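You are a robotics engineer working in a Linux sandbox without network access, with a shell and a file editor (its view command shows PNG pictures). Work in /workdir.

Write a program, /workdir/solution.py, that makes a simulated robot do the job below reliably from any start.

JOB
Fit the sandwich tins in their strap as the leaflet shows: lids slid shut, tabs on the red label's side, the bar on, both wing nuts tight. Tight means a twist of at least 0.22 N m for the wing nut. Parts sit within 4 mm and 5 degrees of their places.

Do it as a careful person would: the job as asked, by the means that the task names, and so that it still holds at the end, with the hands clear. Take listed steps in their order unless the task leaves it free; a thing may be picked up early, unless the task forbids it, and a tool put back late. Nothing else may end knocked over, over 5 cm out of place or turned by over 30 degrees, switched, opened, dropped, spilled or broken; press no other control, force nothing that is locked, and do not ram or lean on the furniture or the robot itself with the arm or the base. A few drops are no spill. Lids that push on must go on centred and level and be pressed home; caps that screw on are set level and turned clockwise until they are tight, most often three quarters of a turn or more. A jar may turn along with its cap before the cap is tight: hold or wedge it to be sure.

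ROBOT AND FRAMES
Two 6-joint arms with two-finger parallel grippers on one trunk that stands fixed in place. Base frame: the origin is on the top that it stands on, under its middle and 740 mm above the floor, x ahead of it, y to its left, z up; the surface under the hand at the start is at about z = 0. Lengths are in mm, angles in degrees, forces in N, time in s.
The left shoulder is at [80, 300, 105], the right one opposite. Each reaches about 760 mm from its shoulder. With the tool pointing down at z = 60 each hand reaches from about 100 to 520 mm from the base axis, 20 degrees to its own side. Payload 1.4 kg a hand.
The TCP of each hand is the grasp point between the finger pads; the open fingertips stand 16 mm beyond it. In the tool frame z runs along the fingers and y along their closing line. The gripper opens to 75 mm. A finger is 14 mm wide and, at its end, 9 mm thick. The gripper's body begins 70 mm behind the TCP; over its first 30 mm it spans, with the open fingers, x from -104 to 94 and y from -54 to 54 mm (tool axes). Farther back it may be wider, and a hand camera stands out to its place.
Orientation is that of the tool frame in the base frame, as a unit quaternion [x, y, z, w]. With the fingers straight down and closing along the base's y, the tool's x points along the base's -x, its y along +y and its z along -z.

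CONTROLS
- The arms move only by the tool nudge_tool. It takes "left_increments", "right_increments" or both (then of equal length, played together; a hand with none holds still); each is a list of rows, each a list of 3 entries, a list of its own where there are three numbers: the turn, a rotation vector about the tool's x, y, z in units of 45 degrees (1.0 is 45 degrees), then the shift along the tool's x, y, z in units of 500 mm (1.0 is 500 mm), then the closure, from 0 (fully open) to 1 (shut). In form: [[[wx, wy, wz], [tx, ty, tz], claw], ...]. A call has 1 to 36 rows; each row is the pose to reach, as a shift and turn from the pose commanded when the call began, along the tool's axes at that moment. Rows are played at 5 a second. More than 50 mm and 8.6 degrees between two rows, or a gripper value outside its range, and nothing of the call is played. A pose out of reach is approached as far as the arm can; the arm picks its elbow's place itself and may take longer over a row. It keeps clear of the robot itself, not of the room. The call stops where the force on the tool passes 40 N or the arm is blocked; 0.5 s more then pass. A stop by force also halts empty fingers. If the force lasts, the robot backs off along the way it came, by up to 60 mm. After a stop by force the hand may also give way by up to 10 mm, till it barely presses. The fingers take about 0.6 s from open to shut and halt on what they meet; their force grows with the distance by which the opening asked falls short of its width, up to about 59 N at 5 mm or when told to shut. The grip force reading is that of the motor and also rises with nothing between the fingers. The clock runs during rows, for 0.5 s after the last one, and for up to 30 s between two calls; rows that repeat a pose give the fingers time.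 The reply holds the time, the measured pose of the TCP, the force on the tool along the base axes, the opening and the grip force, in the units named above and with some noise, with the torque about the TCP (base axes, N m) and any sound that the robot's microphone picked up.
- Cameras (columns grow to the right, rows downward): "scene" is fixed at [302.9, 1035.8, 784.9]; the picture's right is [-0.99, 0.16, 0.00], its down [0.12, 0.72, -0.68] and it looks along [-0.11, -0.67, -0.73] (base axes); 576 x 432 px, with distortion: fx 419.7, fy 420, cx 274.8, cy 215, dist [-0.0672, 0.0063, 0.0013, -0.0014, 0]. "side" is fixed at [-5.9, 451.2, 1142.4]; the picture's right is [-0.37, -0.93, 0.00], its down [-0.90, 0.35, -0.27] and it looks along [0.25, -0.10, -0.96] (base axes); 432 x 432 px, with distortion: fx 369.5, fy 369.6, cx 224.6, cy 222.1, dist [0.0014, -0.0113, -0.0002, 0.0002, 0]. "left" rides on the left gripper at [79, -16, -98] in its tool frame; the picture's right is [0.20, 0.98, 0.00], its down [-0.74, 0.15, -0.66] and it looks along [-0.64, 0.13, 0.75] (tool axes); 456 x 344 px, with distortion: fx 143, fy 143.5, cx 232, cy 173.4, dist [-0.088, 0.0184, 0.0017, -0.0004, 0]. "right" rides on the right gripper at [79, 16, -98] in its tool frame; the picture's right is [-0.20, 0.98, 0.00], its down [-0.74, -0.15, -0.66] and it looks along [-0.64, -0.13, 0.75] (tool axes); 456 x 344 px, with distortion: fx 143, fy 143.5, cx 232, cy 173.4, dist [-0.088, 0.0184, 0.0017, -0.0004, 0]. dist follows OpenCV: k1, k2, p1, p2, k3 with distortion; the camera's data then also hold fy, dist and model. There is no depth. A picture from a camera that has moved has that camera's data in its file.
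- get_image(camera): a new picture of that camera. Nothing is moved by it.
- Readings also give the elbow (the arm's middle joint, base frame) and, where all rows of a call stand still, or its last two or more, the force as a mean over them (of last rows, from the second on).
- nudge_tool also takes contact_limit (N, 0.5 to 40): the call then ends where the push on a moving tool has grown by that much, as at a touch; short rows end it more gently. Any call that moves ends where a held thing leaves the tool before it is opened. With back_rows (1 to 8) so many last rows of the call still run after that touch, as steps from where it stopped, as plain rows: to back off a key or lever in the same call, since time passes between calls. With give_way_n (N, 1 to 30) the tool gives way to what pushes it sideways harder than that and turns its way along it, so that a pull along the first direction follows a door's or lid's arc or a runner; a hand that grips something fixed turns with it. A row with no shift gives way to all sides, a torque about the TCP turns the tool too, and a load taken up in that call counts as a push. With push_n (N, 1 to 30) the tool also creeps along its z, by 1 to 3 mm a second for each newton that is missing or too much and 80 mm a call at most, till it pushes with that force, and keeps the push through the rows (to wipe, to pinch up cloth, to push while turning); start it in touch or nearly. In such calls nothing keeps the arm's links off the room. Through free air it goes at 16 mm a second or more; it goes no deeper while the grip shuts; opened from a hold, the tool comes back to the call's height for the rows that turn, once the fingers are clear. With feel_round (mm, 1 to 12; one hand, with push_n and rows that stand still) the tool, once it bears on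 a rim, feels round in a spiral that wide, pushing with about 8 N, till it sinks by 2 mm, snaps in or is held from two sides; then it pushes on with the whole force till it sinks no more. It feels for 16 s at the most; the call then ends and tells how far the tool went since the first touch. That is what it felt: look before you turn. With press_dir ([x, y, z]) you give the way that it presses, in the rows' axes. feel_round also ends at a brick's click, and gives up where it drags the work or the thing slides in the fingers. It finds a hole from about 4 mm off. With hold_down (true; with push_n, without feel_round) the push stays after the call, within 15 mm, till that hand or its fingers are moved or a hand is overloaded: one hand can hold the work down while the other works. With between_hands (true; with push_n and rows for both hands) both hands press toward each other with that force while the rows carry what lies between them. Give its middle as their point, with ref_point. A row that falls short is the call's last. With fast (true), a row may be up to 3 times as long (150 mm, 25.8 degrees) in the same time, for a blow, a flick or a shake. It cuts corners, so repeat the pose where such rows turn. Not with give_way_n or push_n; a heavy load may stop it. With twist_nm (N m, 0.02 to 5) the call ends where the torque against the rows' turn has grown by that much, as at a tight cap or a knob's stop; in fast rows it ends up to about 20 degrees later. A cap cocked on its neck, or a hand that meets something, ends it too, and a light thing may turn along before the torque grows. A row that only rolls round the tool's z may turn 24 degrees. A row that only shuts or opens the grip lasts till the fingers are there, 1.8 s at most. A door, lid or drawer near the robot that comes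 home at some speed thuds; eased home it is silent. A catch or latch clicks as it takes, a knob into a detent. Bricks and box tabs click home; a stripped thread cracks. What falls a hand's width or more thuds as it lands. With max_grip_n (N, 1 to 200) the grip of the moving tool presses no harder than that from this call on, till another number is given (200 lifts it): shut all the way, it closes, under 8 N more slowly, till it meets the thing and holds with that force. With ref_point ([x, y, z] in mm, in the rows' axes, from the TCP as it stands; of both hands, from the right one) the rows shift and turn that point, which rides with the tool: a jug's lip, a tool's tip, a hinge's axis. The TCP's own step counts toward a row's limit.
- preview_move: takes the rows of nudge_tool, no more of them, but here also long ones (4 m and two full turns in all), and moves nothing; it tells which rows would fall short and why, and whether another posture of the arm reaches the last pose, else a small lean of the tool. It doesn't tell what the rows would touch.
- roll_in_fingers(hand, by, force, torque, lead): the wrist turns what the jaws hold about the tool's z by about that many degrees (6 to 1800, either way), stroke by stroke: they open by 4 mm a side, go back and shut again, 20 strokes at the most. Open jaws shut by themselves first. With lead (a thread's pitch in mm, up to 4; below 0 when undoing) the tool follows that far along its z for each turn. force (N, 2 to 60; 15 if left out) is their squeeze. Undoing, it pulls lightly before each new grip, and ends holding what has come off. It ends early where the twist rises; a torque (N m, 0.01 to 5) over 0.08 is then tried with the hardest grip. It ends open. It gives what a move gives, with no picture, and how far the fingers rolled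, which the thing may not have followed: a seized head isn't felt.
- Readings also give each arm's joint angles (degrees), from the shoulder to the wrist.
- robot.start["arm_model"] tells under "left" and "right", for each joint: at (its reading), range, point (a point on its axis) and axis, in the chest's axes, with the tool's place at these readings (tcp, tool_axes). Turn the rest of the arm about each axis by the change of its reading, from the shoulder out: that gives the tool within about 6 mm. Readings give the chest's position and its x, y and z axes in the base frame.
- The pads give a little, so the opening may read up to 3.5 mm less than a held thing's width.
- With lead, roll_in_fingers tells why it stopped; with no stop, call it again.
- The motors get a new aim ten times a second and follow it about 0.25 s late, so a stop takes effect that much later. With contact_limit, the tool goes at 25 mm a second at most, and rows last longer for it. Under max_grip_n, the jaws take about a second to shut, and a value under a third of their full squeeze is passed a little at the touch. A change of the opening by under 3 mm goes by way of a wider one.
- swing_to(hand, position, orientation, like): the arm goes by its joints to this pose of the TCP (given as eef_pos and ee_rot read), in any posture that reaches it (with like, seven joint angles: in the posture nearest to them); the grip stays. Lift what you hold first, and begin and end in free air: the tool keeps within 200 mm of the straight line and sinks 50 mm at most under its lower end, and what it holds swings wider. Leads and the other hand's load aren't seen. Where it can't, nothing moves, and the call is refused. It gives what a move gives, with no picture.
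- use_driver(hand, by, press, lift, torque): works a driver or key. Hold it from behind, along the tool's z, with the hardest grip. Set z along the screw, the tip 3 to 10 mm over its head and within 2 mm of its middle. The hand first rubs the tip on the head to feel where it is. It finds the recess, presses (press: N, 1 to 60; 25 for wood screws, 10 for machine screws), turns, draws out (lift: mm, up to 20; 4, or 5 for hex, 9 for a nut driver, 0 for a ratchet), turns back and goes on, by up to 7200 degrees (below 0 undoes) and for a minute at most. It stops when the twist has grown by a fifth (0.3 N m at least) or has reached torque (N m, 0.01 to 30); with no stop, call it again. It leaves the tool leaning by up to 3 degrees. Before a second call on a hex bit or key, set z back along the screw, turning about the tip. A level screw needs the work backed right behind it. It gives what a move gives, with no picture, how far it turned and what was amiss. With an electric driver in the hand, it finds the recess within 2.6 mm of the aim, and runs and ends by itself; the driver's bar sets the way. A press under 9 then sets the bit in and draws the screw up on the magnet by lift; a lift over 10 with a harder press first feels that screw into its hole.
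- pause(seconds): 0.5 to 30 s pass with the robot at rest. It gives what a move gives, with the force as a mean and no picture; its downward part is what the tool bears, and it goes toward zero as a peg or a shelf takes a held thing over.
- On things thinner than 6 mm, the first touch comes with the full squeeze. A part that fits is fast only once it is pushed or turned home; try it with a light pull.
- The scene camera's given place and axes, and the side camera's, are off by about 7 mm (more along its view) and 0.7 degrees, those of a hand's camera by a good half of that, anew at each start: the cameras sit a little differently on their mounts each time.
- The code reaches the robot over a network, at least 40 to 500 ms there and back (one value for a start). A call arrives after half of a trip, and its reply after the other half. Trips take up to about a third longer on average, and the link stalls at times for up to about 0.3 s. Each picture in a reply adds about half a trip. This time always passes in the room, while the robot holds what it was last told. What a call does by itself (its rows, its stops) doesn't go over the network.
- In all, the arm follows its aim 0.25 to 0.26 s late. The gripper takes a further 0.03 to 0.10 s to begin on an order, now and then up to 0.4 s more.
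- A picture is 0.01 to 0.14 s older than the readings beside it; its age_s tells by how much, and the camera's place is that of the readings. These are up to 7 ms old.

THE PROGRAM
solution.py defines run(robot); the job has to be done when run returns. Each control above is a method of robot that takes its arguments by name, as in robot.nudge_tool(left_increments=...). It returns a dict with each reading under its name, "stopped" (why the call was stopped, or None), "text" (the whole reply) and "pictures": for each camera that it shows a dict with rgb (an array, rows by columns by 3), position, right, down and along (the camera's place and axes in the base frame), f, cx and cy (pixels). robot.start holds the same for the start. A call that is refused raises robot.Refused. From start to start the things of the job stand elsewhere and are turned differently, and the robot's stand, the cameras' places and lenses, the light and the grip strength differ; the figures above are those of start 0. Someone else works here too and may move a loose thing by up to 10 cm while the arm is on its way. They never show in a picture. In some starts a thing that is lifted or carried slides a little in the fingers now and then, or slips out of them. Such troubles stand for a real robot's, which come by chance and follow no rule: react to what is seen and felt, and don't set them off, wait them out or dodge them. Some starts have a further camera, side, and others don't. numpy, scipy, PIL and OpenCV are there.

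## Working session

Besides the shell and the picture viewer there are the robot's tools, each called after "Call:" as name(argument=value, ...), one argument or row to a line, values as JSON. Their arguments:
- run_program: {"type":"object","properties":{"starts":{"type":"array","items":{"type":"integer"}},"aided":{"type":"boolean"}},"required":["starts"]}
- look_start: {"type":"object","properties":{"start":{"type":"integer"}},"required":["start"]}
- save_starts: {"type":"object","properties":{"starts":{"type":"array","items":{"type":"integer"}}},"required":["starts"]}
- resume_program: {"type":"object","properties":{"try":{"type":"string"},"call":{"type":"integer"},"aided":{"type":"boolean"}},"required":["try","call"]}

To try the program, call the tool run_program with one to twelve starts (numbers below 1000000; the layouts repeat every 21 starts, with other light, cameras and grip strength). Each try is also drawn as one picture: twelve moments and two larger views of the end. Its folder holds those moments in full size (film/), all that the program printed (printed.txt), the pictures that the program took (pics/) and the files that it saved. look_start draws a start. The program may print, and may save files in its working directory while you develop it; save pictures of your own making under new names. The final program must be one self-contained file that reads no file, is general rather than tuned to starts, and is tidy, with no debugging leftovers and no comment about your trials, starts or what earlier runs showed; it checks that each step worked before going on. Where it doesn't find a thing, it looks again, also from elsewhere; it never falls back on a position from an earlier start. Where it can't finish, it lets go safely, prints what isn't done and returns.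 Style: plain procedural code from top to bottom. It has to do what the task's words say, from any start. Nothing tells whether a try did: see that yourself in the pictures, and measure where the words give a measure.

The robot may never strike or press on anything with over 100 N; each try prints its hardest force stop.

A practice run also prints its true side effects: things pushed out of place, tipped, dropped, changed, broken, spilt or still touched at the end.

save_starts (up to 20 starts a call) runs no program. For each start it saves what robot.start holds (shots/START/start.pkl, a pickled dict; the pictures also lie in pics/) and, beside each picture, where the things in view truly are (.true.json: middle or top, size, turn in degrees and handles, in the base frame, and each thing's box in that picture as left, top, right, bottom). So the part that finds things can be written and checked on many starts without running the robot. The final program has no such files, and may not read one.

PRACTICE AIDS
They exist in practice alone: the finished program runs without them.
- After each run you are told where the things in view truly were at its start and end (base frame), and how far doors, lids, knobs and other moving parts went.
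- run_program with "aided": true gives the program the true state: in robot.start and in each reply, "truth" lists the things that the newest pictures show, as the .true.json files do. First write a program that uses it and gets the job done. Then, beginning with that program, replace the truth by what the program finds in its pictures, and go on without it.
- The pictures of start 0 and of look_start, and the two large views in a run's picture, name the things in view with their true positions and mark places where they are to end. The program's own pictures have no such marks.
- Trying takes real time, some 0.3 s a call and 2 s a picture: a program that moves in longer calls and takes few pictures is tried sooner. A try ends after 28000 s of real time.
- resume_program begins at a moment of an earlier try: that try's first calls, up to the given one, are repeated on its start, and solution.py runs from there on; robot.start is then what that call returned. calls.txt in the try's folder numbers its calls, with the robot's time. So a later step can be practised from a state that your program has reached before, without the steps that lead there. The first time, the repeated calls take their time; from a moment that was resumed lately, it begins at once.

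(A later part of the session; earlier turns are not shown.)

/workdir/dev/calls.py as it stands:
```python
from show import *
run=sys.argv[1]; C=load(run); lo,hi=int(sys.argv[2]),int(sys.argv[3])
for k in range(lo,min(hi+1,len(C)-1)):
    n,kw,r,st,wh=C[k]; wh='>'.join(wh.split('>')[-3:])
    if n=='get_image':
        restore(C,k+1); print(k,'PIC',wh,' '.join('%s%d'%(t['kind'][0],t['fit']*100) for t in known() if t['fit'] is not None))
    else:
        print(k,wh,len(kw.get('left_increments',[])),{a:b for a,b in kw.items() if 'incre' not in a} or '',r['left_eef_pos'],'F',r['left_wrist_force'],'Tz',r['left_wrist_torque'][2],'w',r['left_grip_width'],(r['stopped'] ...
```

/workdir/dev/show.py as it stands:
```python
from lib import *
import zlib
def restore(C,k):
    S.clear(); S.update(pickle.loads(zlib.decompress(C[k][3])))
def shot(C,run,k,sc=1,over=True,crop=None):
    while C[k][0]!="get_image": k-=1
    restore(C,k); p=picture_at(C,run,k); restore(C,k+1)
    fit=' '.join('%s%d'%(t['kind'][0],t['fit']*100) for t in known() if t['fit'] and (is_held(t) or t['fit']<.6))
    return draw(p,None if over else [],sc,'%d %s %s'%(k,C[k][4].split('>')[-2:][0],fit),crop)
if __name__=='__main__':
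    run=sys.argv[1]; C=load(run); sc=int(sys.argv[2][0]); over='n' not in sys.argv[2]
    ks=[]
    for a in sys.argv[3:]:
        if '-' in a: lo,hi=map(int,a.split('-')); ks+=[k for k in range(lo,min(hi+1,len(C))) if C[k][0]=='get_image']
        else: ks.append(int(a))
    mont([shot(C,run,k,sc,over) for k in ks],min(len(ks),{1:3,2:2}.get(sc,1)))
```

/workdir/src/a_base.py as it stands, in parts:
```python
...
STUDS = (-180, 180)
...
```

Call:
run_program(
  starts=[137,139,141,126,127,128,129,130,131,132,133,135],
)

```text
start 137: the program ran to its end; ended at 680 s after 349 calls; force stops 0; side effects: none; picture: runs/024_start137/film.png
truly, at the start (base frame, mm): tin strap middle [416.0, 211.0, 39.0], turned -134.0 degrees; sandwich tin middle [486.0, 482.0, 24.0], turned -137.0 degrees; sliding lid middle [149.0, 59.0, 13.0], turned -130.0 degrees; sandwich tin middle [567.0, 571.0, 24.0], turned -122.0 degrees; sliding lid middle [99.0, -60.0, 13.0], turned -140.0 degrees; sandwich tin middle [665.0, 318.0, 24.0], turned -143.0 degrees; sliding lid middle [262.0, -38.0, 13.0], turned -142.0 degrees; sandwich tin middle [781.0, 335.0, 24.0], turned -115.0 degrees; sliding lid middle [371.0, -146.0, 13.0], turned -112.0 degrees; locking bar middle [494.0, 104.0, 18.0], turned -127.0 degrees; wing nut middle [414.0, 360.0, 11.0], turned -140.0 degrees; wing nut middle [207.0, 316.0, 11.0], turned -106.0 degrees; bar rest middle [494.0, 104.0, 7.0], turned -127.0 degrees; tin strap leaflet middle [660.0, 17.0, 133.0], turned -140.0 degrees
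truly, at the end (base frame, mm): tin strap middle [416.0, 211.0, 39.0], turned -134.0 degrees; sandwich tin middle [331.0, 121.0, 27.0], turned 46.0 degrees; sliding lid middle [330.0, 121.0, 58.0], turned -134.0 degrees; sandwich tin middle [388.0, 182.0, 27.0], turned -133.0 degrees; sliding lid middle [56.0, -146.0, 13.0], turned -150.0 degrees; sandwich tin middle [445.0, 242.0, 27.0], turned -134.0 degrees; sliding lid middle [262.0, -38.0, 13.0], turned -142.0 degrees; sandwich tin middle [500.0, 300.0, 27.0], turned -134.0 degrees; sliding lid middle [371.0, -146.0, 13.0], turned -112.0 degrees; locking bar middle [494.0, 104.0, 18.0], turned -127.0 degrees; wing nut middle [414.0, 360.0, 11.0], turned -140.0 degrees; wing nut middle [207.0, 316.0, 11.0], turned -106.0 degrees; bar rest middle [494.0, 104.0, 7.0], turned -127.0 degrees
Stopped: could not pick up a lid. Not fitted: lid, lid, lid, bar, nut, nut.

start 139: the program ran to its end; ended at 1345 s after 704 calls; force stops 0; side effects: none; picture: runs/024_start139/film.png
truly, at the start (base frame, mm): tin strap middle [401.0, 202.0, 39.0], turned -135.0 degrees; sandwich tin middle [581.0, 394.0, 24.0], turned -145.0 degrees; sliding lid middle [177.0, 45.0, 13.0], turned -136.0 degrees; sandwich tin middle [525.0, 545.0, 24.0], turned -146.0 degrees; sliding lid middle [125.0, -46.0, 13.0], turned -117.0 degrees; sandwich tin middle [726.0, 261.0, 24.0], turned -137.0 degrees; sliding lid middle [284.0, -82.0, 13.0], turned -134.0 degrees; sandwich tin middle [708.0, 465.0, 24.0], turned -154.0 degrees; sliding lid middle [235.0, -185.0, 13.0], turned -142.0 degrees; locking bar middle [481.0, 124.0, 18.0], turned -133.0 degrees; wing nut middle [484.0, 430.0, 11.0], turned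 174.0 degrees; wing nut middle [241.0, 253.0, 11.0], turned -78.0 degrees; tin strap leaflet middle [620.0, -29.0, 133.0], turned -141.0 degrees
truly, at the end (base frame, mm): tin strap middle [398.0, 205.0, 39.0], turned -134.0 degrees; sandwich tin middle [370.0, 175.0, 27.0], turned 46.0 degrees; sliding lid middle [313.0, 117.0, 58.0], turned -134.0 degrees; sandwich tin middle [314.0, 117.0, 27.0], turned 46.0 degrees; sliding lid middle [368.0, 175.0, 58.0], turned -134.0 degrees; sandwich tin middle [426.0, 234.0, 27.0], turned -134.0 degrees; sliding lid middle [425.0, 234.0, 58.0], turned -134.0 degrees; sandwich tin middle [483.0, 293.0, 27.0], turned -134.0 degrees; sliding lid middle [483.0, 294.0, 58.0], turned -134.0 degrees; locking bar middle [397.0, 205.0, 57.0], turned -134.0 degrees; wing nut middle [523.0, 335.0, 72.0], turned 63.0 degrees; wing nut middle [273.0, 76.0, 72.0], turned -168.0 degrees; bar rest middle [481.0, 124.0, 7.0], turned -133.0 degrees

start 141: the program ran to its end; ended at 1466 s after 712 calls; force stops 0; side effects: none; picture: runs/024_start141/film.png
truly, at the start (base frame, mm): tin strap middle [435.0, 190.0, 39.0], turned -136.0 degrees; sandwich tin middle [554.0, 423.0, 24.0], turned -121.0 degrees; sliding lid middle [188.0, 26.0, 13.0], turned -144.0 degrees; sandwich tin middle [652.0, 480.0, 24.0], turned -144.0 degrees; sliding lid middle [116.0, -43.0, 13.0], turned -141.0 degrees; sandwich tin middle [690.0, 261.0, 24.0], turned -137.0 degrees; sliding lid middle [328.0, -80.0, 13.0], turned -137.0 degrees; sandwich tin middle [787.0, 341.0, 24.0], turned -123.0 degrees; sliding lid middle [191.0, -177.0, 13.0], turned -128.0 degrees; locking bar middle [496.0, 93.0, 18.0], turned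 -141.0 degrees; wing nut middle [328.0, 381.0, 11.0], turned -158.0 degrees; wing nut middle [192.0, 142.0, 11.0], turned -119.0 degrees; bar rest middle [496.0, 93.0, 7.0], turned -141.0 degrees; tin strap leaflet middle [576.0, -93.0, 133.0], turned -137.0 degrees
truly, at the end (base frame, mm): tin strap middle [437.0, 189.0, 39.0], turned -137.0 degrees; sandwich tin middle [347.0, 104.0, 27.0], turned -137.0 degrees; sliding lid middle [347.0, 104.0, 58.0], turned -137.0 degrees; sandwich tin middle [407.0, 160.0, 27.0], turned -137.0 degrees; sliding lid middle [405.0, 161.0, 58.0], turned -137.0 degrees; sandwich tin middle [467.0, 217.0, 27.0], turned -137.0 degrees; sliding lid middle [467.0, 219.0, 58.0], turned -136.0 degrees; sandwich tin middle [526.0, 273.0, 27.0], turned -136.0 degrees; sliding lid middle [524.0, 273.0, 58.0], turned -136.0 degrees; locking bar middle [438.0, 189.0, 57.0], turned -137.0 degrees; wing nut middle [567.0, 313.0, 72.0], turned -129.0 degrees; wing nut middle [306.0, 66.0, 72.0], turned -164.0 degrees; bar rest middle [496.0, 93.0, 7.0], turned -141.0 degrees; tin strap leaflet middle [576.0, -93.0, 133.0], turned -137.0 degrees

start 126: the program ran to its end; ended at 1186 s after 637 calls; force stops 0; side effects: none; picture: runs/024_start126/film.png
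truly, at the start (base frame, mm): tin strap middle [315.0, 256.0, 39.0], turned -84.0 degrees; sandwich tin middle [217.0, 550.0, 24.0], turned -91.0 degrees; sliding lid middle [263.0, 6.0, 13.0], turned -95.0 degrees; sandwich tin middle [259.0, 664.0, 24.0], turned -88.0 degrees; sliding lid middle [259.0, -138.0, 13.0], turned -100.0 degrees; sandwich tin middle [374.0, 536.0, 24.0], turned -79.0 degrees; sliding lid middle [412.0, 3.0, 13.0], turned -88.0 degrees; sandwich tin middle [428.0, 678.0, 24.0], turned -72.0 degrees; sliding lid middle [457.0, -115.0, 13.0], turned -83.0 degrees; locking bar middle [433.0, 278.0, 18.0], turned -90.0 degrees; wing nut middle [171.0, 406.0, 11.0], turned -79.0 degrees; wing nut middle [191.0, 194.0, 11.0], turned -88.0 degrees; bar rest middle [433.0, 278.0, 7.0], turned -90.0 degrees; tin strap leaflet middle [586.0, 267.0, 133.0], turned -87.0 degrees
truly, at the end (base frame, mm): tin strap middle [315.0, 256.0, 39.0], turned -83.0 degrees; sandwich tin middle [330.0, 134.0, 27.0], turned -83.0 degrees; sliding lid middle [329.0, 134.0, 58.0], turned -83.0 degrees; sandwich tin middle [310.0, 297.0, 27.0], turned -83.0 degrees; sliding lid middle [310.0, 296.0, 58.0], turned -83.0 degrees; sandwich tin middle [320.0, 215.0, 27.0], turned -83.0 degrees; sliding lid middle [320.0, 214.0, 58.0], turned -83.0 degrees; sandwich tin middle [301.0, 378.0, 27.0], turned -83.0 degrees; sliding lid middle [299.0, 378.0, 58.0], turned -83.0 degrees; locking bar middle [315.0, 255.0, 57.0], turned -83.0 degrees; wing nut middle [336.0, 77.0, 72.0], turned 171.0 degrees; wing nut middle [293.0, 435.0, 72.0], turned -92.0 degrees; bar rest middle [433.0, 278.0, 7.0], turned -90.0 degrees; tin strap leaflet middle [586.0, 267.0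, 133.0], turned -87.0 degrees

start 127: the program ran to its end; ended at 1284 s after 554 calls; force stops 0; side effects: none; picture: runs/024_start127/film.png
truly, at the start (base frame, mm): tin strap middle [312.0, 268.0, 39.0], turned -90.0 degrees; sandwich tin middle [277.0, 539.0, 24.0], turned -92.0 degrees; sliding lid middle [229.0, 12.0, 13.0], turned -89.0 degrees; sandwich tin middle [176.0, 666.0, 24.0], turned -104.0 degrees; sliding lid middle [248.0, -133.0, 13.0], turned -56.0 degrees; sandwich tin middle [440.0, 543.0, 24.0], turned -81.0 degrees; sliding lid middle [372.0, -5.0, 13.0], turned -83.0 degrees; sandwich tin middle [332.0, 682.0, 24.0], turned -94.0 degrees; sliding lid middle [416.0, -110.0, 13.0], turned -79.0 degrees; locking bar middle [440.0, 276.0, 18.0], turned -95.0 degrees; wing nut middle [125.0, 403.0, 11.0], turned -87.0 degrees; wing nut middle [161.0, 198.0, 11.0], turned -34.0 degrees; bar rest middle [440.0, 276.0, 7.0], turned -95.0 degrees; tin strap leaflet middle [605.0, 258.0, 133.0], turned -85.0 degrees
truly, at the end (base frame, mm): tin strap middle [326.0, 487.0, 39.0], turned -107.0 degrees; sandwich tin middle [289.0, 366.0, 45.0], turned -162.0 degrees; sliding lid middle [284.0, 380.0, 76.0], turned -162.0 degrees; sandwich tin middle [315.0, 449.0, 27.0], turned 73.0 degrees; sliding lid middle [338.0, 527.0, 58.0], turned -109.0 degrees; sandwich tin middle [339.0, 526.0, 27.0], turned -109.0 degrees; sliding lid middle [314.0, 450.0, 58.0], turned -107.0 degrees; sandwich tin middle [363.0, 603.0, 27.0], turned -107.0 degrees; sliding lid middle [362.0, 603.0, 58.0], turned -107.0 degrees; locking bar middle [440.0, 282.0, 18.0], turned -93.0 degrees; wing nut middle [125.0, 403.0, 11.0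], turned -87.0 degrees; wing nut middle [161.0, 198.0, 11.0], turned -34.0 degrees; bar rest middle [440.0, 276.0, 7.0], turned -95.0 degrees; tin strap leaflet middle [605.0, 258.0, 133.0], turned -85.0 degrees
Stopped: could not fit a bar. Not fitted: bar, nut, nut.

start 128: the program ran to its end; ended at 908 s after 480 calls; force stops 0; side effects: none; picture: runs/024_start128/film.png
truly, at the start (base frame, mm): tin strap middle [313.0, 270.0, 39.0], turned -90.0 degrees; sandwich tin middle [264.0, 535.0, 24.0], turned -73.0 degrees; sliding lid middle [224.0, -5.0, 13.0], turned -93.0 degrees; sandwich tin middle [160.0, 652.0, 24.0], turned -99.0 degrees; sliding lid middle [172.0, -108.0, 13.0], turned -97.0 degrees; sandwich tin middle [415.0, 523.0, 24.0], turned -91.0 degrees; sliding lid middle [381.0, 4.0, 13.0], turned -95.0 degrees; sandwich tin middle [457.0, 652.0, 24.0], turned -78.0 degrees; sliding lid middle [473.0, -100.0, 13.0], turned -120.0 degrees; locking bar middle [441.0, 275.0, 18.0], turned -95.0 degrees; wing nut middle [136.0, 343.0, 11.0], turned -89.0 degrees; wing nut middle [119.0, 85.0, 11.0], turned -59.0 degrees; bar rest middle [441.0, 275.0, 7.0], turned -95.0 degrees; tin strap leaflet middle [608.0, 264.0, 133.0], turned -91.0 degrees
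truly, at the end (base frame, mm): tin strap middle [313.0, 270.0, 39.0], turned -90.0 degrees; sandwich tin middle [313.0, 148.0, 27.0], turned -90.0 degrees; sliding lid middle [312.0, 149.0, 58.0], turned -90.0 degrees; sandwich tin middle [313.0, 230.0, 27.0], turned 90.0 degrees; sliding lid middle [313.0, 231.0, 58.0], turned -90.0 degrees; sandwich tin middle [314.0, 312.0, 27.0], turned -90.0 degrees; sliding lid middle [312.0, 312.0, 58.0], turned -90.0 degrees; sandwich tin middle [314.0, 392.0, 27.0], turned -90.0 degrees; sliding lid middle [313.0, 392.0, 58.0], turned -90.0 degrees; locking bar middle [312.0, 271.0, 57.0], turned -90.0 degrees; wing nut middle [136.0, 343.0, 11.0], turned -89.0 degrees; wing nut middle [119.0, 85.0, 11.0], turned -59.0 degrees; bar rest middle [441.0, 275.0, 7.0], turned -95.0 degrees; tin strap leaflet middle [608.0, 264.0, 133.0], turned -91.0 degrees
Stopped: could not pick up a nut. Not fitted: nut, nut.

start 129: the program ran to its end; ended at 1295 s after 696 calls; force stops 0; side effects: none; picture: runs/024_start129/film.png
truly, at the start (base frame, mm): tin strap middle [317.0, 259.0, 39.0], turned -95.0 degrees; sandwich tin middle [280.0, 541.0, 24.0], turned -93.0 degrees; sliding lid middle [221.0, -7.0, 13.0], turned -96.0 degrees; sandwich tin middle [249.0, 632.0, 24.0], turned -108.0 degrees; sliding lid middle [218.0, -121.0, 13.0], turned -64.0 degrees; sandwich tin middle [484.0, 516.0, 24.0], turned -119.0 degrees; sliding lid middle [375.0, -7.0, 13.0], turned -95.0 degrees; sandwich tin middle [442.0, 647.0, 24.0], turned -112.0 degrees; sliding lid middle [352.0, -146.0, 13.0], turned -83.0 degrees; locking bar middle [430.0, 253.0, 18.0], turned -88.0 degrees; wing nut middle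 [212.0, 385.0, 11.0], turned -131.0 degrees; wing nut middle [90.0, 119.0, 11.0], turned -34.0 degrees; bar rest middle [430.0, 253.0, 7.0], turned -88.0 degrees; tin strap leaflet middle [576.0, 170.0, 133.0], turned -91.0 degrees
truly, at the end (base frame, mm): tin strap middle [317.0, 258.0, 39.0], turned -95.0 degrees; sandwich tin middle [308.0, 136.0, 27.0], turned -95.0 degrees; sliding lid middle [307.0, 137.0, 58.0], turned -95.0 degrees; sandwich tin middle [314.0, 216.0, 27.0], turned 85.0 degrees; sliding lid middle [320.0, 300.0, 58.0], turned -94.0 degrees; sandwich tin middle [321.0, 300.0, 27.0], turned -95.0 degrees; sliding lid middle [313.0, 216.0, 58.0], turned -95.0 degrees; sandwich tin middle [328.0, 380.0, 27.0], turned 86.0 degrees; sliding lid middle [327.0, 380.0, 58.0], turned -95.0 degrees; locking bar middle [317.0, 257.0, 57.0], turned -95.0 degrees; wing nut middle [124.0, 102.0, 7.0], turned 172.0 degrees; wing nut middle [302.0, 79.0, 72.0], turned 9.0 degrees; bar rest middle [430.0, 253.0, 7.0], turned -88.0 degrees; tin strap leaflet middle [576.0, 170.0, 133.0], turned -91.0 degrees
Stopped: could not pick up a nut. Not fitted: nut.

start 130: the program ran to its end; ended at 1178 s after 586 calls; force stops 0; side effects: none; picture: runs/024_start130/film.png
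truly, at the start (base frame, mm): tin strap middle [319.0, 258.0, 39.0], turned -95.0 degrees; sandwich tin middle [270.0, 542.0, 24.0], turned -69.0 degrees; sliding lid middle [232.0, -4.0, 13.0], turned -90.0 degrees; sandwich tin middle [221.0, 665.0, 24.0], turned -109.0 degrees; sliding lid middle [223.0, -113.0, 13.0], turned -105.0 degrees; sandwich tin middle [409.0, 531.0, 24.0], turned -90.0 degrees; sliding lid middle [403.0, 6.0, 13.0], turned -83.0 degrees; sandwich tin middle [363.0, 643.0, 24.0], turned -106.0 degrees; sliding lid middle [354.0, -141.0, 13.0], turned -98.0 degrees; locking bar middle [433.0, 270.0, 18.0], turned -90.0 degrees; wing nut middle [158.0, 415.0, 11.0], turned -77.0 degrees; wing nut middle [145.0, 134.0, 11.0], turned -46.0 degrees; bar rest middle [433.0, 270.0, 7.0], turned -90.0 degrees; tin strap leaflet middle [600.0, 297.0, 133.0], turned -84.0 degrees
truly, at the end (base frame, mm): tin strap middle [324.0, 239.0, 39.0], turned -95.0 degrees; sandwich tin middle [315.0, 118.0, 27.0], turned -95.0 degrees; sliding lid middle [314.0, 118.0, 58.0], turned -95.0 degrees; sandwich tin middle [322.0, 198.0, 27.0], turned 85.0 degrees; sliding lid middle [321.0, 199.0, 58.0], turned -95.0 degrees; sandwich tin middle [328.0, 280.0, 27.0], turned -94.0 degrees; sliding lid middle [327.0, 279.0, 58.0], turned -94.0 degrees; sandwich tin middle [335.0, 361.0, 27.0], turned 85.0 degrees; sliding lid middle [334.0, 362.0, 58.0], turned -95.0 degrees; locking bar middle [325.0, 239.0, 57.0], turned -95.0 degrees; wing nut middle [309.0, 60.0, 72.0], turned 163.0 degrees; wing nut middle [339.0, 419.0, 72.0], turned 80.0 degrees; bar rest middle [433.0, 270.0, 7.0], turned -90.0 degrees; tin strap leaflet middle [600.0, 297.0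, 133.0], turned -84.0 degrees

start 131: the program ran to its end; ended at 1385 s after 783 calls; force stops 0; side effects: none; picture: runs/024_start131/film.png
truly, at the start (base frame, mm): tin strap middle [306.0, 274.0, 39.0], turned -87.0 degrees; sandwich tin middle [222.0, 545.0, 24.0], turned -92.0 degrees; sliding lid middle [267.0, 2.0, 13.0], turned -102.0 degrees; sandwich tin middle [146.0, 650.0, 24.0], turned -78.0 degrees; sliding lid middle [268.0, -146.0, 13.0], turned -59.0 degrees; sandwich tin middle [384.0, 530.0, 24.0], turned -92.0 degrees; sliding lid middle [413.0, 10.0, 13.0], turned -91.0 degrees; sandwich tin middle [458.0, 665.0, 24.0], turned -85.0 degrees; sliding lid middle [464.0, -119.0, 13.0], turned -99.0 degrees; locking bar middle [432.0, 292.0, 18.0], turned -87.0 degrees; wing nut middle [112.0, 401.0, 11.0], turned -79.0 degrees; wing nut middle [183.0, 148.0, 11.0], turned -43.0 degrees; bar rest middle [432.0, 292.0, 7.0], turned -87.0 degrees; tin strap leaflet middle [601.0, 288.0, 133.0], turned -83.0 degrees
truly, at the end (base frame, mm): tin strap middle [304.0, 273.0, 39.0], turned -87.0 degrees; sandwich tin middle [312.0, 151.0, 27.0], turned -87.0 degrees; sliding lid middle [311.0, 151.0, 58.0], turned -87.0 degrees; sandwich tin middle [308.0, 232.0, 27.0], turned -87.0 degrees; sliding lid middle [302.0, 312.0, 58.0], turned -87.0 degrees; sandwich tin middle [303.0, 313.0, 27.0], turned -87.0 degrees; sliding lid middle [307.0, 231.0, 58.0], turned -86.0 degrees; sandwich tin middle [298.0, 395.0, 27.0], turned -87.0 degrees; sliding lid middle [297.0, 394.0, 58.0], turned -87.0 degrees; locking bar middle [304.0, 272.0, 57.0], turned -87.0 degrees; wing nut middle [315.0, 93.0, 72.0], turned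 -164.0 degrees; wing nut middle [294.0, 453.0, 72.0], turned -95.0 degrees; bar rest middle [432.0, 292.0, 7.0], turned -87.0 degrees; tin strap leaflet middle [601.0, 288.0, 133.0], turned -83.0 degrees

start 132: the program ran to its end; ended at 1185 s after 584 calls; force stops 0; side effects: none; picture: runs/024_start132/film.png
truly, at the start (base frame, mm): tin strap middle [315.0, 288.0, 39.0], turned -84.0 degrees; sandwich tin middle [285.0, 545.0, 24.0], turned -92.0 degrees; sliding lid middle [189.0, -1.0, 13.0], turned -100.0 degrees; sandwich tin middle [249.0, 657.0, 24.0], turned -70.0 degrees; sliding lid middle [212.0, -123.0, 13.0], turned -82.0 degrees; sandwich tin middle [419.0, 553.0, 24.0], turned -89.0 degrees; sliding lid middle [374.0, -3.0, 13.0], turned -92.0 degrees; sandwich tin middle [384.0, 677.0, 24.0], turned -97.0 degrees; sliding lid middle [443.0, -99.0, 13.0], turned -66.0 degrees; locking bar middle [438.0, 249.0, 18.0], turned -92.0 degrees; wing nut middle [118.0, 455.0, 11.0], turned -129.0 degrees; wing nut middle [115.0, 157.0, 11.0], turned -50.0 degrees; bar rest middle [438.0, 249.0, 7.0], turned -92.0 degrees; tin strap leaflet middle [588.0, 339.0, 133.0], turned -92.0 degrees
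truly, at the end (base frame, mm): tin strap middle [314.0, 289.0, 39.0], turned -84.0 degrees; sandwich tin middle [328.0, 168.0, 27.0], turned -84.0 degrees; sliding lid middle [327.0, 168.0, 58.0], turned -84.0 degrees; sandwich tin middle [319.0, 249.0, 27.0], turned -84.0 degrees; sliding lid middle [309.0, 329.0, 58.0], turned -84.0 degrees; sandwich tin middle [311.0, 329.0, 27.0], turned -84.0 degrees; sliding lid middle [318.0, 249.0, 58.0], turned -84.0 degrees; sandwich tin middle [302.0, 412.0, 27.0], turned -85.0 degrees; sliding lid middle [301.0, 412.0, 58.0], turned -85.0 degrees; locking bar middle [315.0, 290.0, 57.0], turned -84.0 degrees; wing nut middle [170.0, 424.0, 7.0], turned 168.0 degrees; wing nut middle [333.0, 110.0, 72.0], turned -161.0 degrees; bar rest middle [438.0, 249.0, 7.0], turned -92.0 degrees; tin strap leaflet middle [588.0, 339.0, 133.0], turned -92.0 degrees
Stopped: could not pick up a nut. Not fitted: nut.

start 133: the program ran to its end; ended at 1390 s after 637 calls; force stops 0; side effects: none; picture: runs/024_start133/film.png
truly, at the start (base frame, mm): tin strap middle [308.0, 270.0, 39.0], turned -90.0 degrees; sandwich tin middle [266.0, 551.0, 24.0], turned -97.0 degrees; sliding lid middle [207.0, -4.0, 13.0], turned -82.0 degrees; sandwich tin middle [200.0, 642.0, 24.0], turned -106.0 degrees; sliding lid middle [189.0, -114.0, 13.0], turned -55.0 degrees; sandwich tin middle [437.0, 554.0, 24.0], turned -87.0 degrees; sliding lid middle [358.0, 15.0, 13.0], turned -83.0 degrees; sandwich tin middle [421.0, 682.0, 24.0], turned -97.0 degrees; sliding lid middle [315.0, -117.0, 13.0], turned -91.0 degrees; locking bar middle [427.0, 272.0, 18.0], turned -90.0 degrees; wing nut middle [171.0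, 424.0, 11.0], turned -78.0 degrees; wing nut middle [218.0, 167.0, 11.0], turned -33.0 degrees; bar rest middle [427.0, 272.0, 7.0], turned -90.0 degrees; tin strap leaflet middle [588.0, 286.0, 133.0], turned -85.0 degrees
truly, at the end (base frame, mm): tin strap middle [339.0, 409.0, 39.0], turned -104.0 degrees; sandwich tin middle [311.0, 289.0, 27.0], turned -104.0 degrees; sliding lid middle [310.0, 290.0, 58.0], turned -104.0 degrees; sandwich tin middle [330.0, 369.0, 27.0], turned 76.0 degrees; sliding lid middle [349.0, 449.0, 58.0], turned -105.0 degrees; sandwich tin middle [349.0, 449.0, 27.0], turned -104.0 degrees; sliding lid middle [329.0, 370.0, 58.0], turned -105.0 degrees; sandwich tin middle [369.0, 529.0, 27.0], turned 76.0 degrees; sliding lid middle [368.0, 529.0, 58.0], turned -104.0 degrees; locking bar middle [340.0, 410.0, 57.0], turned -104.0 degrees; wing nut middle [296.0, 234.0, 72.0], turned 177.0 degrees; wing nut middle [382.0, 584.0, 72.0], turned 98.0 degrees; bar rest middle [427.0, 272.0, 7.0], turned -90.0 degrees; tin strap leaflet middle [588.0, 286.0, 133.0], turned -85.0 degrees

start 135: the program ran to its end; ended at 1147 s after 603 calls; force stops 0; side effects: none; picture: runs/024_start135/film.png
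truly, at the start (base frame, mm): tin strap middle [332.0, 288.0, 39.0], turned -92.0 degrees; sandwich tin middle [243.0, 543.0, 24.0], turned -94.0 degrees; sliding lid middle [186.0, 12.0, 13.0], turned -92.0 degrees; sandwich tin middle [272.0, 678.0, 24.0], turned -86.0 degrees; sliding lid middle [206.0, -123.0, 13.0], turned -91.0 degrees; sandwich tin middle [391.0, 545.0, 24.0], turned -75.0 degrees; sliding lid middle [327.0, 25.0, 13.0], turned -89.0 degrees; sandwich tin middle [471.0, 631.0, 24.0], turned -88.0 degrees; sliding lid middle [371.0, -137.0, 13.0], turned -83.0 degrees; locking bar middle [444.0, 267.0, 18.0], turned -90.0 degrees; wing nut middle [202.0, 334.0, 11.0], turned -90.0 degrees; wing nut middle [203.0, 109.0, 11.0], turned -76.0 degrees; bar rest middle [444.0, 267.0, 7.0], turned -90.0 degrees; tin strap leaflet middle [585.0, 262.0, 133.0], turned -91.0 degrees
truly, at the end (base frame, mm): tin strap middle [330.0, 288.0, 39.0], turned -91.0 degrees; sandwich tin middle [328.0, 164.0, 27.0], turned -92.0 degrees; sliding lid middle [326.0, 165.0, 58.0], turned -92.0 degrees; sandwich tin middle [332.0, 328.0, 27.0], turned -91.0 degrees; sliding lid middle [331.0, 328.0, 58.0], turned -91.0 degrees; sandwich tin middle [330.0, 246.0, 27.0], turned -91.0 degrees; sliding lid middle [329.0, 246.0, 58.0], turned -92.0 degrees; sandwich tin middle [334.0, 411.0, 27.0], turned -91.0 degrees; sliding lid middle [333.0, 411.0, 58.0], turned -91.0 degrees; locking bar middle [331.0, 287.0, 57.0], turned -91.0 degrees; wing nut middle [326.0, 108.0, 72.0], turned -159.0 degrees; wing nut middle [335.0, 468.0, 72.0], turned 89.0 degrees; bar rest middle [444.0, 267.0, 7.0], turned -90.0 degrees; tin strap leaflet middle [585.0, 262.0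, 133.0], turned -91.0 degrees
```

```bash
cd /workdir/runs; cat > ../dev/sum.sh <<'E'
cd /workdir/runs; for r in $1; do echo "== $r"; grep -E "AGAIN|LOST|REFIND|FALLEN|NO PLAN|UNFIT|BAD|ROUTE -[0-9]{2}|heard|left the tool|passed its|STUDS|replan|blocked" $r/log.txt | grep -v preview | sed 's/np.float64//g; s/array//; s/stopped in row//; s/; the commanded.*//' | cut -c1-125 | head -${2:-14}; done
E
cat > ../dev/L.sh <<'E'
awk -v a=$2 -v b=$3 '{n=substr($1,2)+0} n>=a&&n<=b' /workdir/runs/$1/log.txt | grep -v "preview\|^#[0-9]*   ! [a-z_>]*$" | sed 's/np.float64//g; s/array//; s/left hand out of reach, approached as far as the arm can/SHORT/; s/; the commanded.*//' | cut -c1-${4:-150}
E
bash ../dev/sum.sh "024_*"
```

```text
== 024_start126
#250 REFIND bar (([ -98.7, -220. ,    0. ,   -0. ,    0. ,  128.1]), (0.6))
== 024_start127
#104 AGAIN tin
#287 REFIND strap (([ 12.5, 216.9,  -0. ,  -0. ,   0. , -17. ]), (0.75))
#319 REFIND strap None
#322 REFIND strap None
#324 REFIND strap None
#329 REFIND strap None
#353 AGAIN bar
#377 AGAIN bar
#384 REFIND strap None
#392 REFIND strap None
#395 REFIND strap None
#397 REFIND strap None
#399 REFIND strap None
#402 REFIND strap None
== 024_start128
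#56 REFIND tin (([-43.5, -55. ,  -0. ,  -0. ,  -0. ,  -0.1]), (0.68))
#56 replan tin 70.17 0.12
#310 replan nut 11.99 19.35
== 024_start129
#177 REFIND lid (([ -77.9, -152.2,    0. ,   -0. ,   -0. , -172.4]), (0.74))
#177 replan lid 170.94 172.38
#180 REFIND lid (([ -22.2, -118.6,    0. ,    0. ,    0. ,  179. ]), (0.7))
#180 replan lid 120.6 179.0
#232   ! bring>carry_low  14 (left hand): the held thing left the tool
#234 LOST lid 0.0
#237 REFIND lid (([ -6.7, -50.5,   0. ,   0. ,   0. ,   4. ]), (0.85))
#237 AGAIN lid
#305 AGAIN lid
#379   ! bring>carry_low  23 (left hand): the held thing left the tool
#381 LOST nut 0.2
#384 AGAIN nut
#387 replan nut 7.8 110.07
#390 replan nut 7.52 81.25
== 024_start130
#78 AGAIN tin
#448 replan nut 9.75 108.82
== 024_start131
== 024_start132
#91 REFIND strap None
#199   ! bring>carry_low  13 (left hand): the held thing left the tool
#201 LOST lid 0.0
#204 REFIND lid (([29.6, -6.5,  0. ,  0. ,  0. , -4.9]), (0.86))
#204 AGAIN lid
#277 REFIND lid (([31.5, 59.4, -0. ,  0. ,  0. , -1.4]), (0.86))
#277 replan lid 67.31 1.37
#303 AGAIN lid
#361 replan nut 2.02 11.65
#490   ! bring>carry_low  12 (left hand): the held thing left the tool
#492 LOST nut 0.0
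#495 REFIND nut (([-42.2,  31.8,   0. ,   0. ,   0. , 114.7]), (0.62))
#495 AGAIN nut
#498 replan nut 7.07 103.79
== 024_start133
#247   ! pick>move  4 (left hand): the held thing left the tool
#248 LOST lid 0.1
#460 replan nut 5.33 70.03
#476 REFIND strap (([ 30.6, 135.6,   0. ,   0. ,   0. , -13.5]), (0.61))
#476 UNFIT HOLD nut -21.79
#483 AGAIN nut
== 024_start135
#55 AGAIN tin
== 024_start137
#202 AGAIN tin
#204 UNFIT HOLD tin -3.64
#211 AGAIN tin
#238 AGAIN tin
#284 REFIND lid (([ 39.4, -88.3,  -0. ,  -0. ,   0. ,  -9.3]), (0.8))
#284 replan lid 96.78 9.33
#284 NO PLAN lid [  44.4 -151.3    0.     0.     0.   -60.5]
#284 ROUTE -25.63 [(7.772853176120953), (-57.78091436058769)]
#290 FALLEN lid [(0.88), (0.88), (0.83), (0.81), (0.82)] [  43.9 -151.2    0.     0.     0.   -60.7]
#290 NO PLAN lid [  43.9 -151.2    0.     0.     0.   -60.7]
#290 ROUTE -24.72 [(-23.70440985817315), (-57.67885089437363)]
#296 FALLEN lid [(0.89), (0.89), (0.83), (0.83), (0.83)] [  43.1 -150.     0.     0.     0.   -60.6]
#296 NO PLAN lid [  43.1 -150.     0.     0.     0.   -60.6]
#296 ROUTE -24.66 [(-24.00045427958374), (-57.55925836841559)]
== 024_start139
#81 AGAIN tin
== 024_start141
#51 AGAIN tin
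#116 REFIND strap None
#120 REFIND strap None
#122 REFIND strap None
#298 REFIND strap None
#300 REFIND strap None
#506 replan nut 2.62 109.21
```

```bash
cd /workdir/dev; echo 127; bash L.sh 024_start127 262 292; python calls.py 024_start127 272 287 | cut -c1-190; echo 133; bash L.sh 024_start133 455 480; python calls.py 024_start133 455 477 | cut -c1-190
```

```text
127
#264   ! set_down>press stopped in row
#267 plan lid 441 [(0, 61, 0, False)]
#281 grip lid [ 0.1  0.1 -0.7 -0.   0.   0. ] 0.83 [-1.7, 0.9, 0.8]
#284 held 60.6 [ 0.3 -0.1  0.3 -0.1  0.5 -0.1] 0.82
#284 carry lid 24 10 [23, 22, 26, 26, 22, 22, 30, 31, 57, 75, 75, 75, 61]
#287 REFIND strap (([ 12.5, 216.9,  -0. ,  -0. ,   0. , -17. ]), (0.75))
#287 SLIP? lid 0.69 0.83 [-0.6 -0.1  1.2  0.   2.5  0. ]
#287 carry lid 17 10 [76, 71, 31, 22, 22, 22, 22, 55, 61]
272 pick>grasp>ease 3 {'contact_limit': 6.0} [364.3, -30.1, 36.4] F [-0.9, 0.0, 0.4] Tz 0.02 w 74.4 
273 PIC pick>grasp>look s77 t86 l81 l83 l82 l83 b83 n79
274 pick>grasp>ease 3 {'contact_limit': 6.0} [362.2, -28.7, 23.8] F [2.2, -0.2, 0.3] Tz 0.02 w 74.4 
275 PIC pick>grasp>look s78 t85 l81 l86 l82 l84 b84
276 pick>grasp>ease 2 {'contact_limit': 6.0} [362.3, -29.9, 21.4] F [0.3, -0.2, 0.5] Tz 0.0 w 74.4 
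277 PIC pick>grasp>look s78 t86 l82 l84 l78 l83
278 pick>grasp>ease 1 {'contact_limit': 6.0} [361.9, -30.2, 20.9] F [0.3, 0.1, 0.8] Tz -0.02 w 74.4 
279 PIC pick>grasp>look s79 t86 l82 l85 l81 l83
280 pick>grasp>ease 1 {'contact_limit': 6.0} [361.7, -30.5, 19.9] F [-1.7, 0.9, 0.8] Tz 0.07 w 74.4 
281 PIC pick>grasp>look s78 t85 l82 l85 l84 l83
282 grasp>close_on>set_opening 4 {'max_grip_n': 55} [362.5, -30.8, 19.9] F [1.3, -0.1, 3.2] Tz -0.03 w 60.6 
283 fetch>pick>move 3  [362.8, -30.8, 44.4] F [1.3, -1.2, -1.1] Tz 0.01 w 60.6 
284 PIC pick>see_held>look s77 t86 l81 l85 l80 l82 b84 n80 n83
285 start_lid>bring>carry_low 36  [216.5, 359.1, 94.4] F [-2.8, -6.1, 2.2] Tz -0.1 w 60.6 
286 start_lid>bring>carry_low 2  [232.1, 394.8, 77.8] F [-1.9, -0.2, -0.7] Tz 0.0 w 60.6 
287 PIC bring>see_held>look s74 t85 l20 l79 l46 l83 b82 n69 n69
133
#457 tight True 12 [  -0.  -180.1   60.6    0.1    0.2  -80.6] 0.71
#457 plan nut 197 [(10, 35, 10, False)]
#460 replan nut 5.33 70.03
#460 plan nut 198 [(24, 35, 10, False)]
#470 grip nut [-0.1  0.2 -0.3 -0.5 -0.1  0. ] 0.72 [-0.7, 0.4, 0.8]
#473 held 33.5 [ 0.5  0.   0.2 -0.1  0.1  1.2] 0.77
#473 carry nut 24 10 [24, 22, 38, 51, 51, 40, 22, 22, 22, 22, 29, 87, 91]
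#476 REFIND strap (([ 30.6, 135.6,   0. ,   0. ,   0. , -13.5]), (0.61))
#476 UNFIT HOLD nut -21.79
#476 carry nut 6 14 [90, 69, 26, 22]
#480   ! set_down>press stopped in row
455 tighten_nut>leave_on_stud>set_opening 4  [305.2, 81.8, 81.2] F [1.1, -0.7, 0.3] Tz 0.03 w 49.7 
456 fit_nut>tighten_nut>move 3  [304.8, 83.0, 115.4] F [0.4, 0.5, -0.4] Tz 0.0 w 49.7 
457 PIC fit_nut>tighten_nut>look s66 l85 l85 b85 n46 n70
458 pick>grasp>set_opening 4  [304.4, 82.5, 116.6] F [0.7, -1.4, 0.1] Tz 0.03 w 48.1 
459 pick>grasp>travel 31  [207.7, 156.9, 59.7] F [-0.4, 0.0, 0.8] Tz 0.0 w 48.1 
460 PIC grasp>locate>look s76 l82 l83 l82 l84 b85 n74
461 pick>grasp>set_opening 4  [207.6, 157.1, 59.4] F [0.4, 0.2, 0.7] Tz 0.01 w 48.1 
462 pick>grasp>travel 18  [211.8, 152.7, 56.1] F [-0.7, 1.3, -0.3] Tz -0.01 w 48.1 
463 PIC grasp>locate>look s62 l83 l85 b86 n70 n77
464 pick>grasp>move 1  [211.3, 153.0, 47.7] F [0.4, -0.7, 0.5] Tz 0.03 w 48.1 
465 pick>grasp>ease 3 {'contact_limit': 6.0} [212.0, 154.5, 37.9] F [-0.4, 1.6, 0.7] Tz 0.01 w 48.1 
466 PIC pick>grasp>look s62 l83 l84 b86 n67 n71
467 pick>grasp>ease 3 {'contact_limit': 6.0} [212.3, 154.6, 27.4] F [-0.5, -0.4, 0.0] Tz 0.01 w 48.1 
468 PIC pick>grasp>look s59 l83 l84 b85 n75 n73
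469 pick>grasp>ease 2 {'contact_limit': 6.0} [212.5, 153.0, 21.8] F [-0.7, 0.4, 0.8] Tz -0.02 w 48.1 
470 PIC pick>grasp>look s61 l82 l84 b85 n72 n70
471 grasp>close_on>set_opening 4 {'max_grip_n': 65} [212.2, 152.8, 21.0] F [-0.3, -0.3, -0.3] Tz -0.03 w 33.5 
472 fetch>pick>move 3  [212.6, 152.7, 45.6] F [0.9, 0.3, -1.3] Tz 0.02 w 33.5 
473 PIC pick>see_held>look s62 l84 l84 b86 n76 n76
474 start_nut>bring>carry_low 36  [230.1, 499.6, 48.1] F [-4.2, -6.1, 1.7] Tz -0.28 w 33.5 
475 start_nut>bring>carry_low 11  [308.2, 459.1, 111.6] F [-0.5, 0.1, -0.7] Tz -0.01 w 33.5 
476 PIC bring>see_held>look s60 l76 l85 l83 l84 b81 n75
477 put_aside>set_down>carry_low 15  [225.0, 502.2, 44.7] F [-0.4, -0.1, 0.6] Tz -0.03 w 33.5 
```

```bash
cd /workdir; ls; wc -l src/*.py; ls runs | tail -15
```

```text
dev
pics
runs
shots
solution.py
src
src_v1
src_v2
src_v3
start0
view
  257 src/a_base.py
  304 src/b_see.py
  248 src/c_find.py
  139 src/d_room.py
  231 src/e_move.py
  371 src/f_handle.py
  231 src/g_steps.py
   49 src/h_run.py
 1830 total
022_start125
023_start115
023_start122
024_start126
024_start127
024_start128
024_start129
024_start130
024_start131
024_start132
024_start133
024_start135
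024_start137
024_start139
024_start141
```

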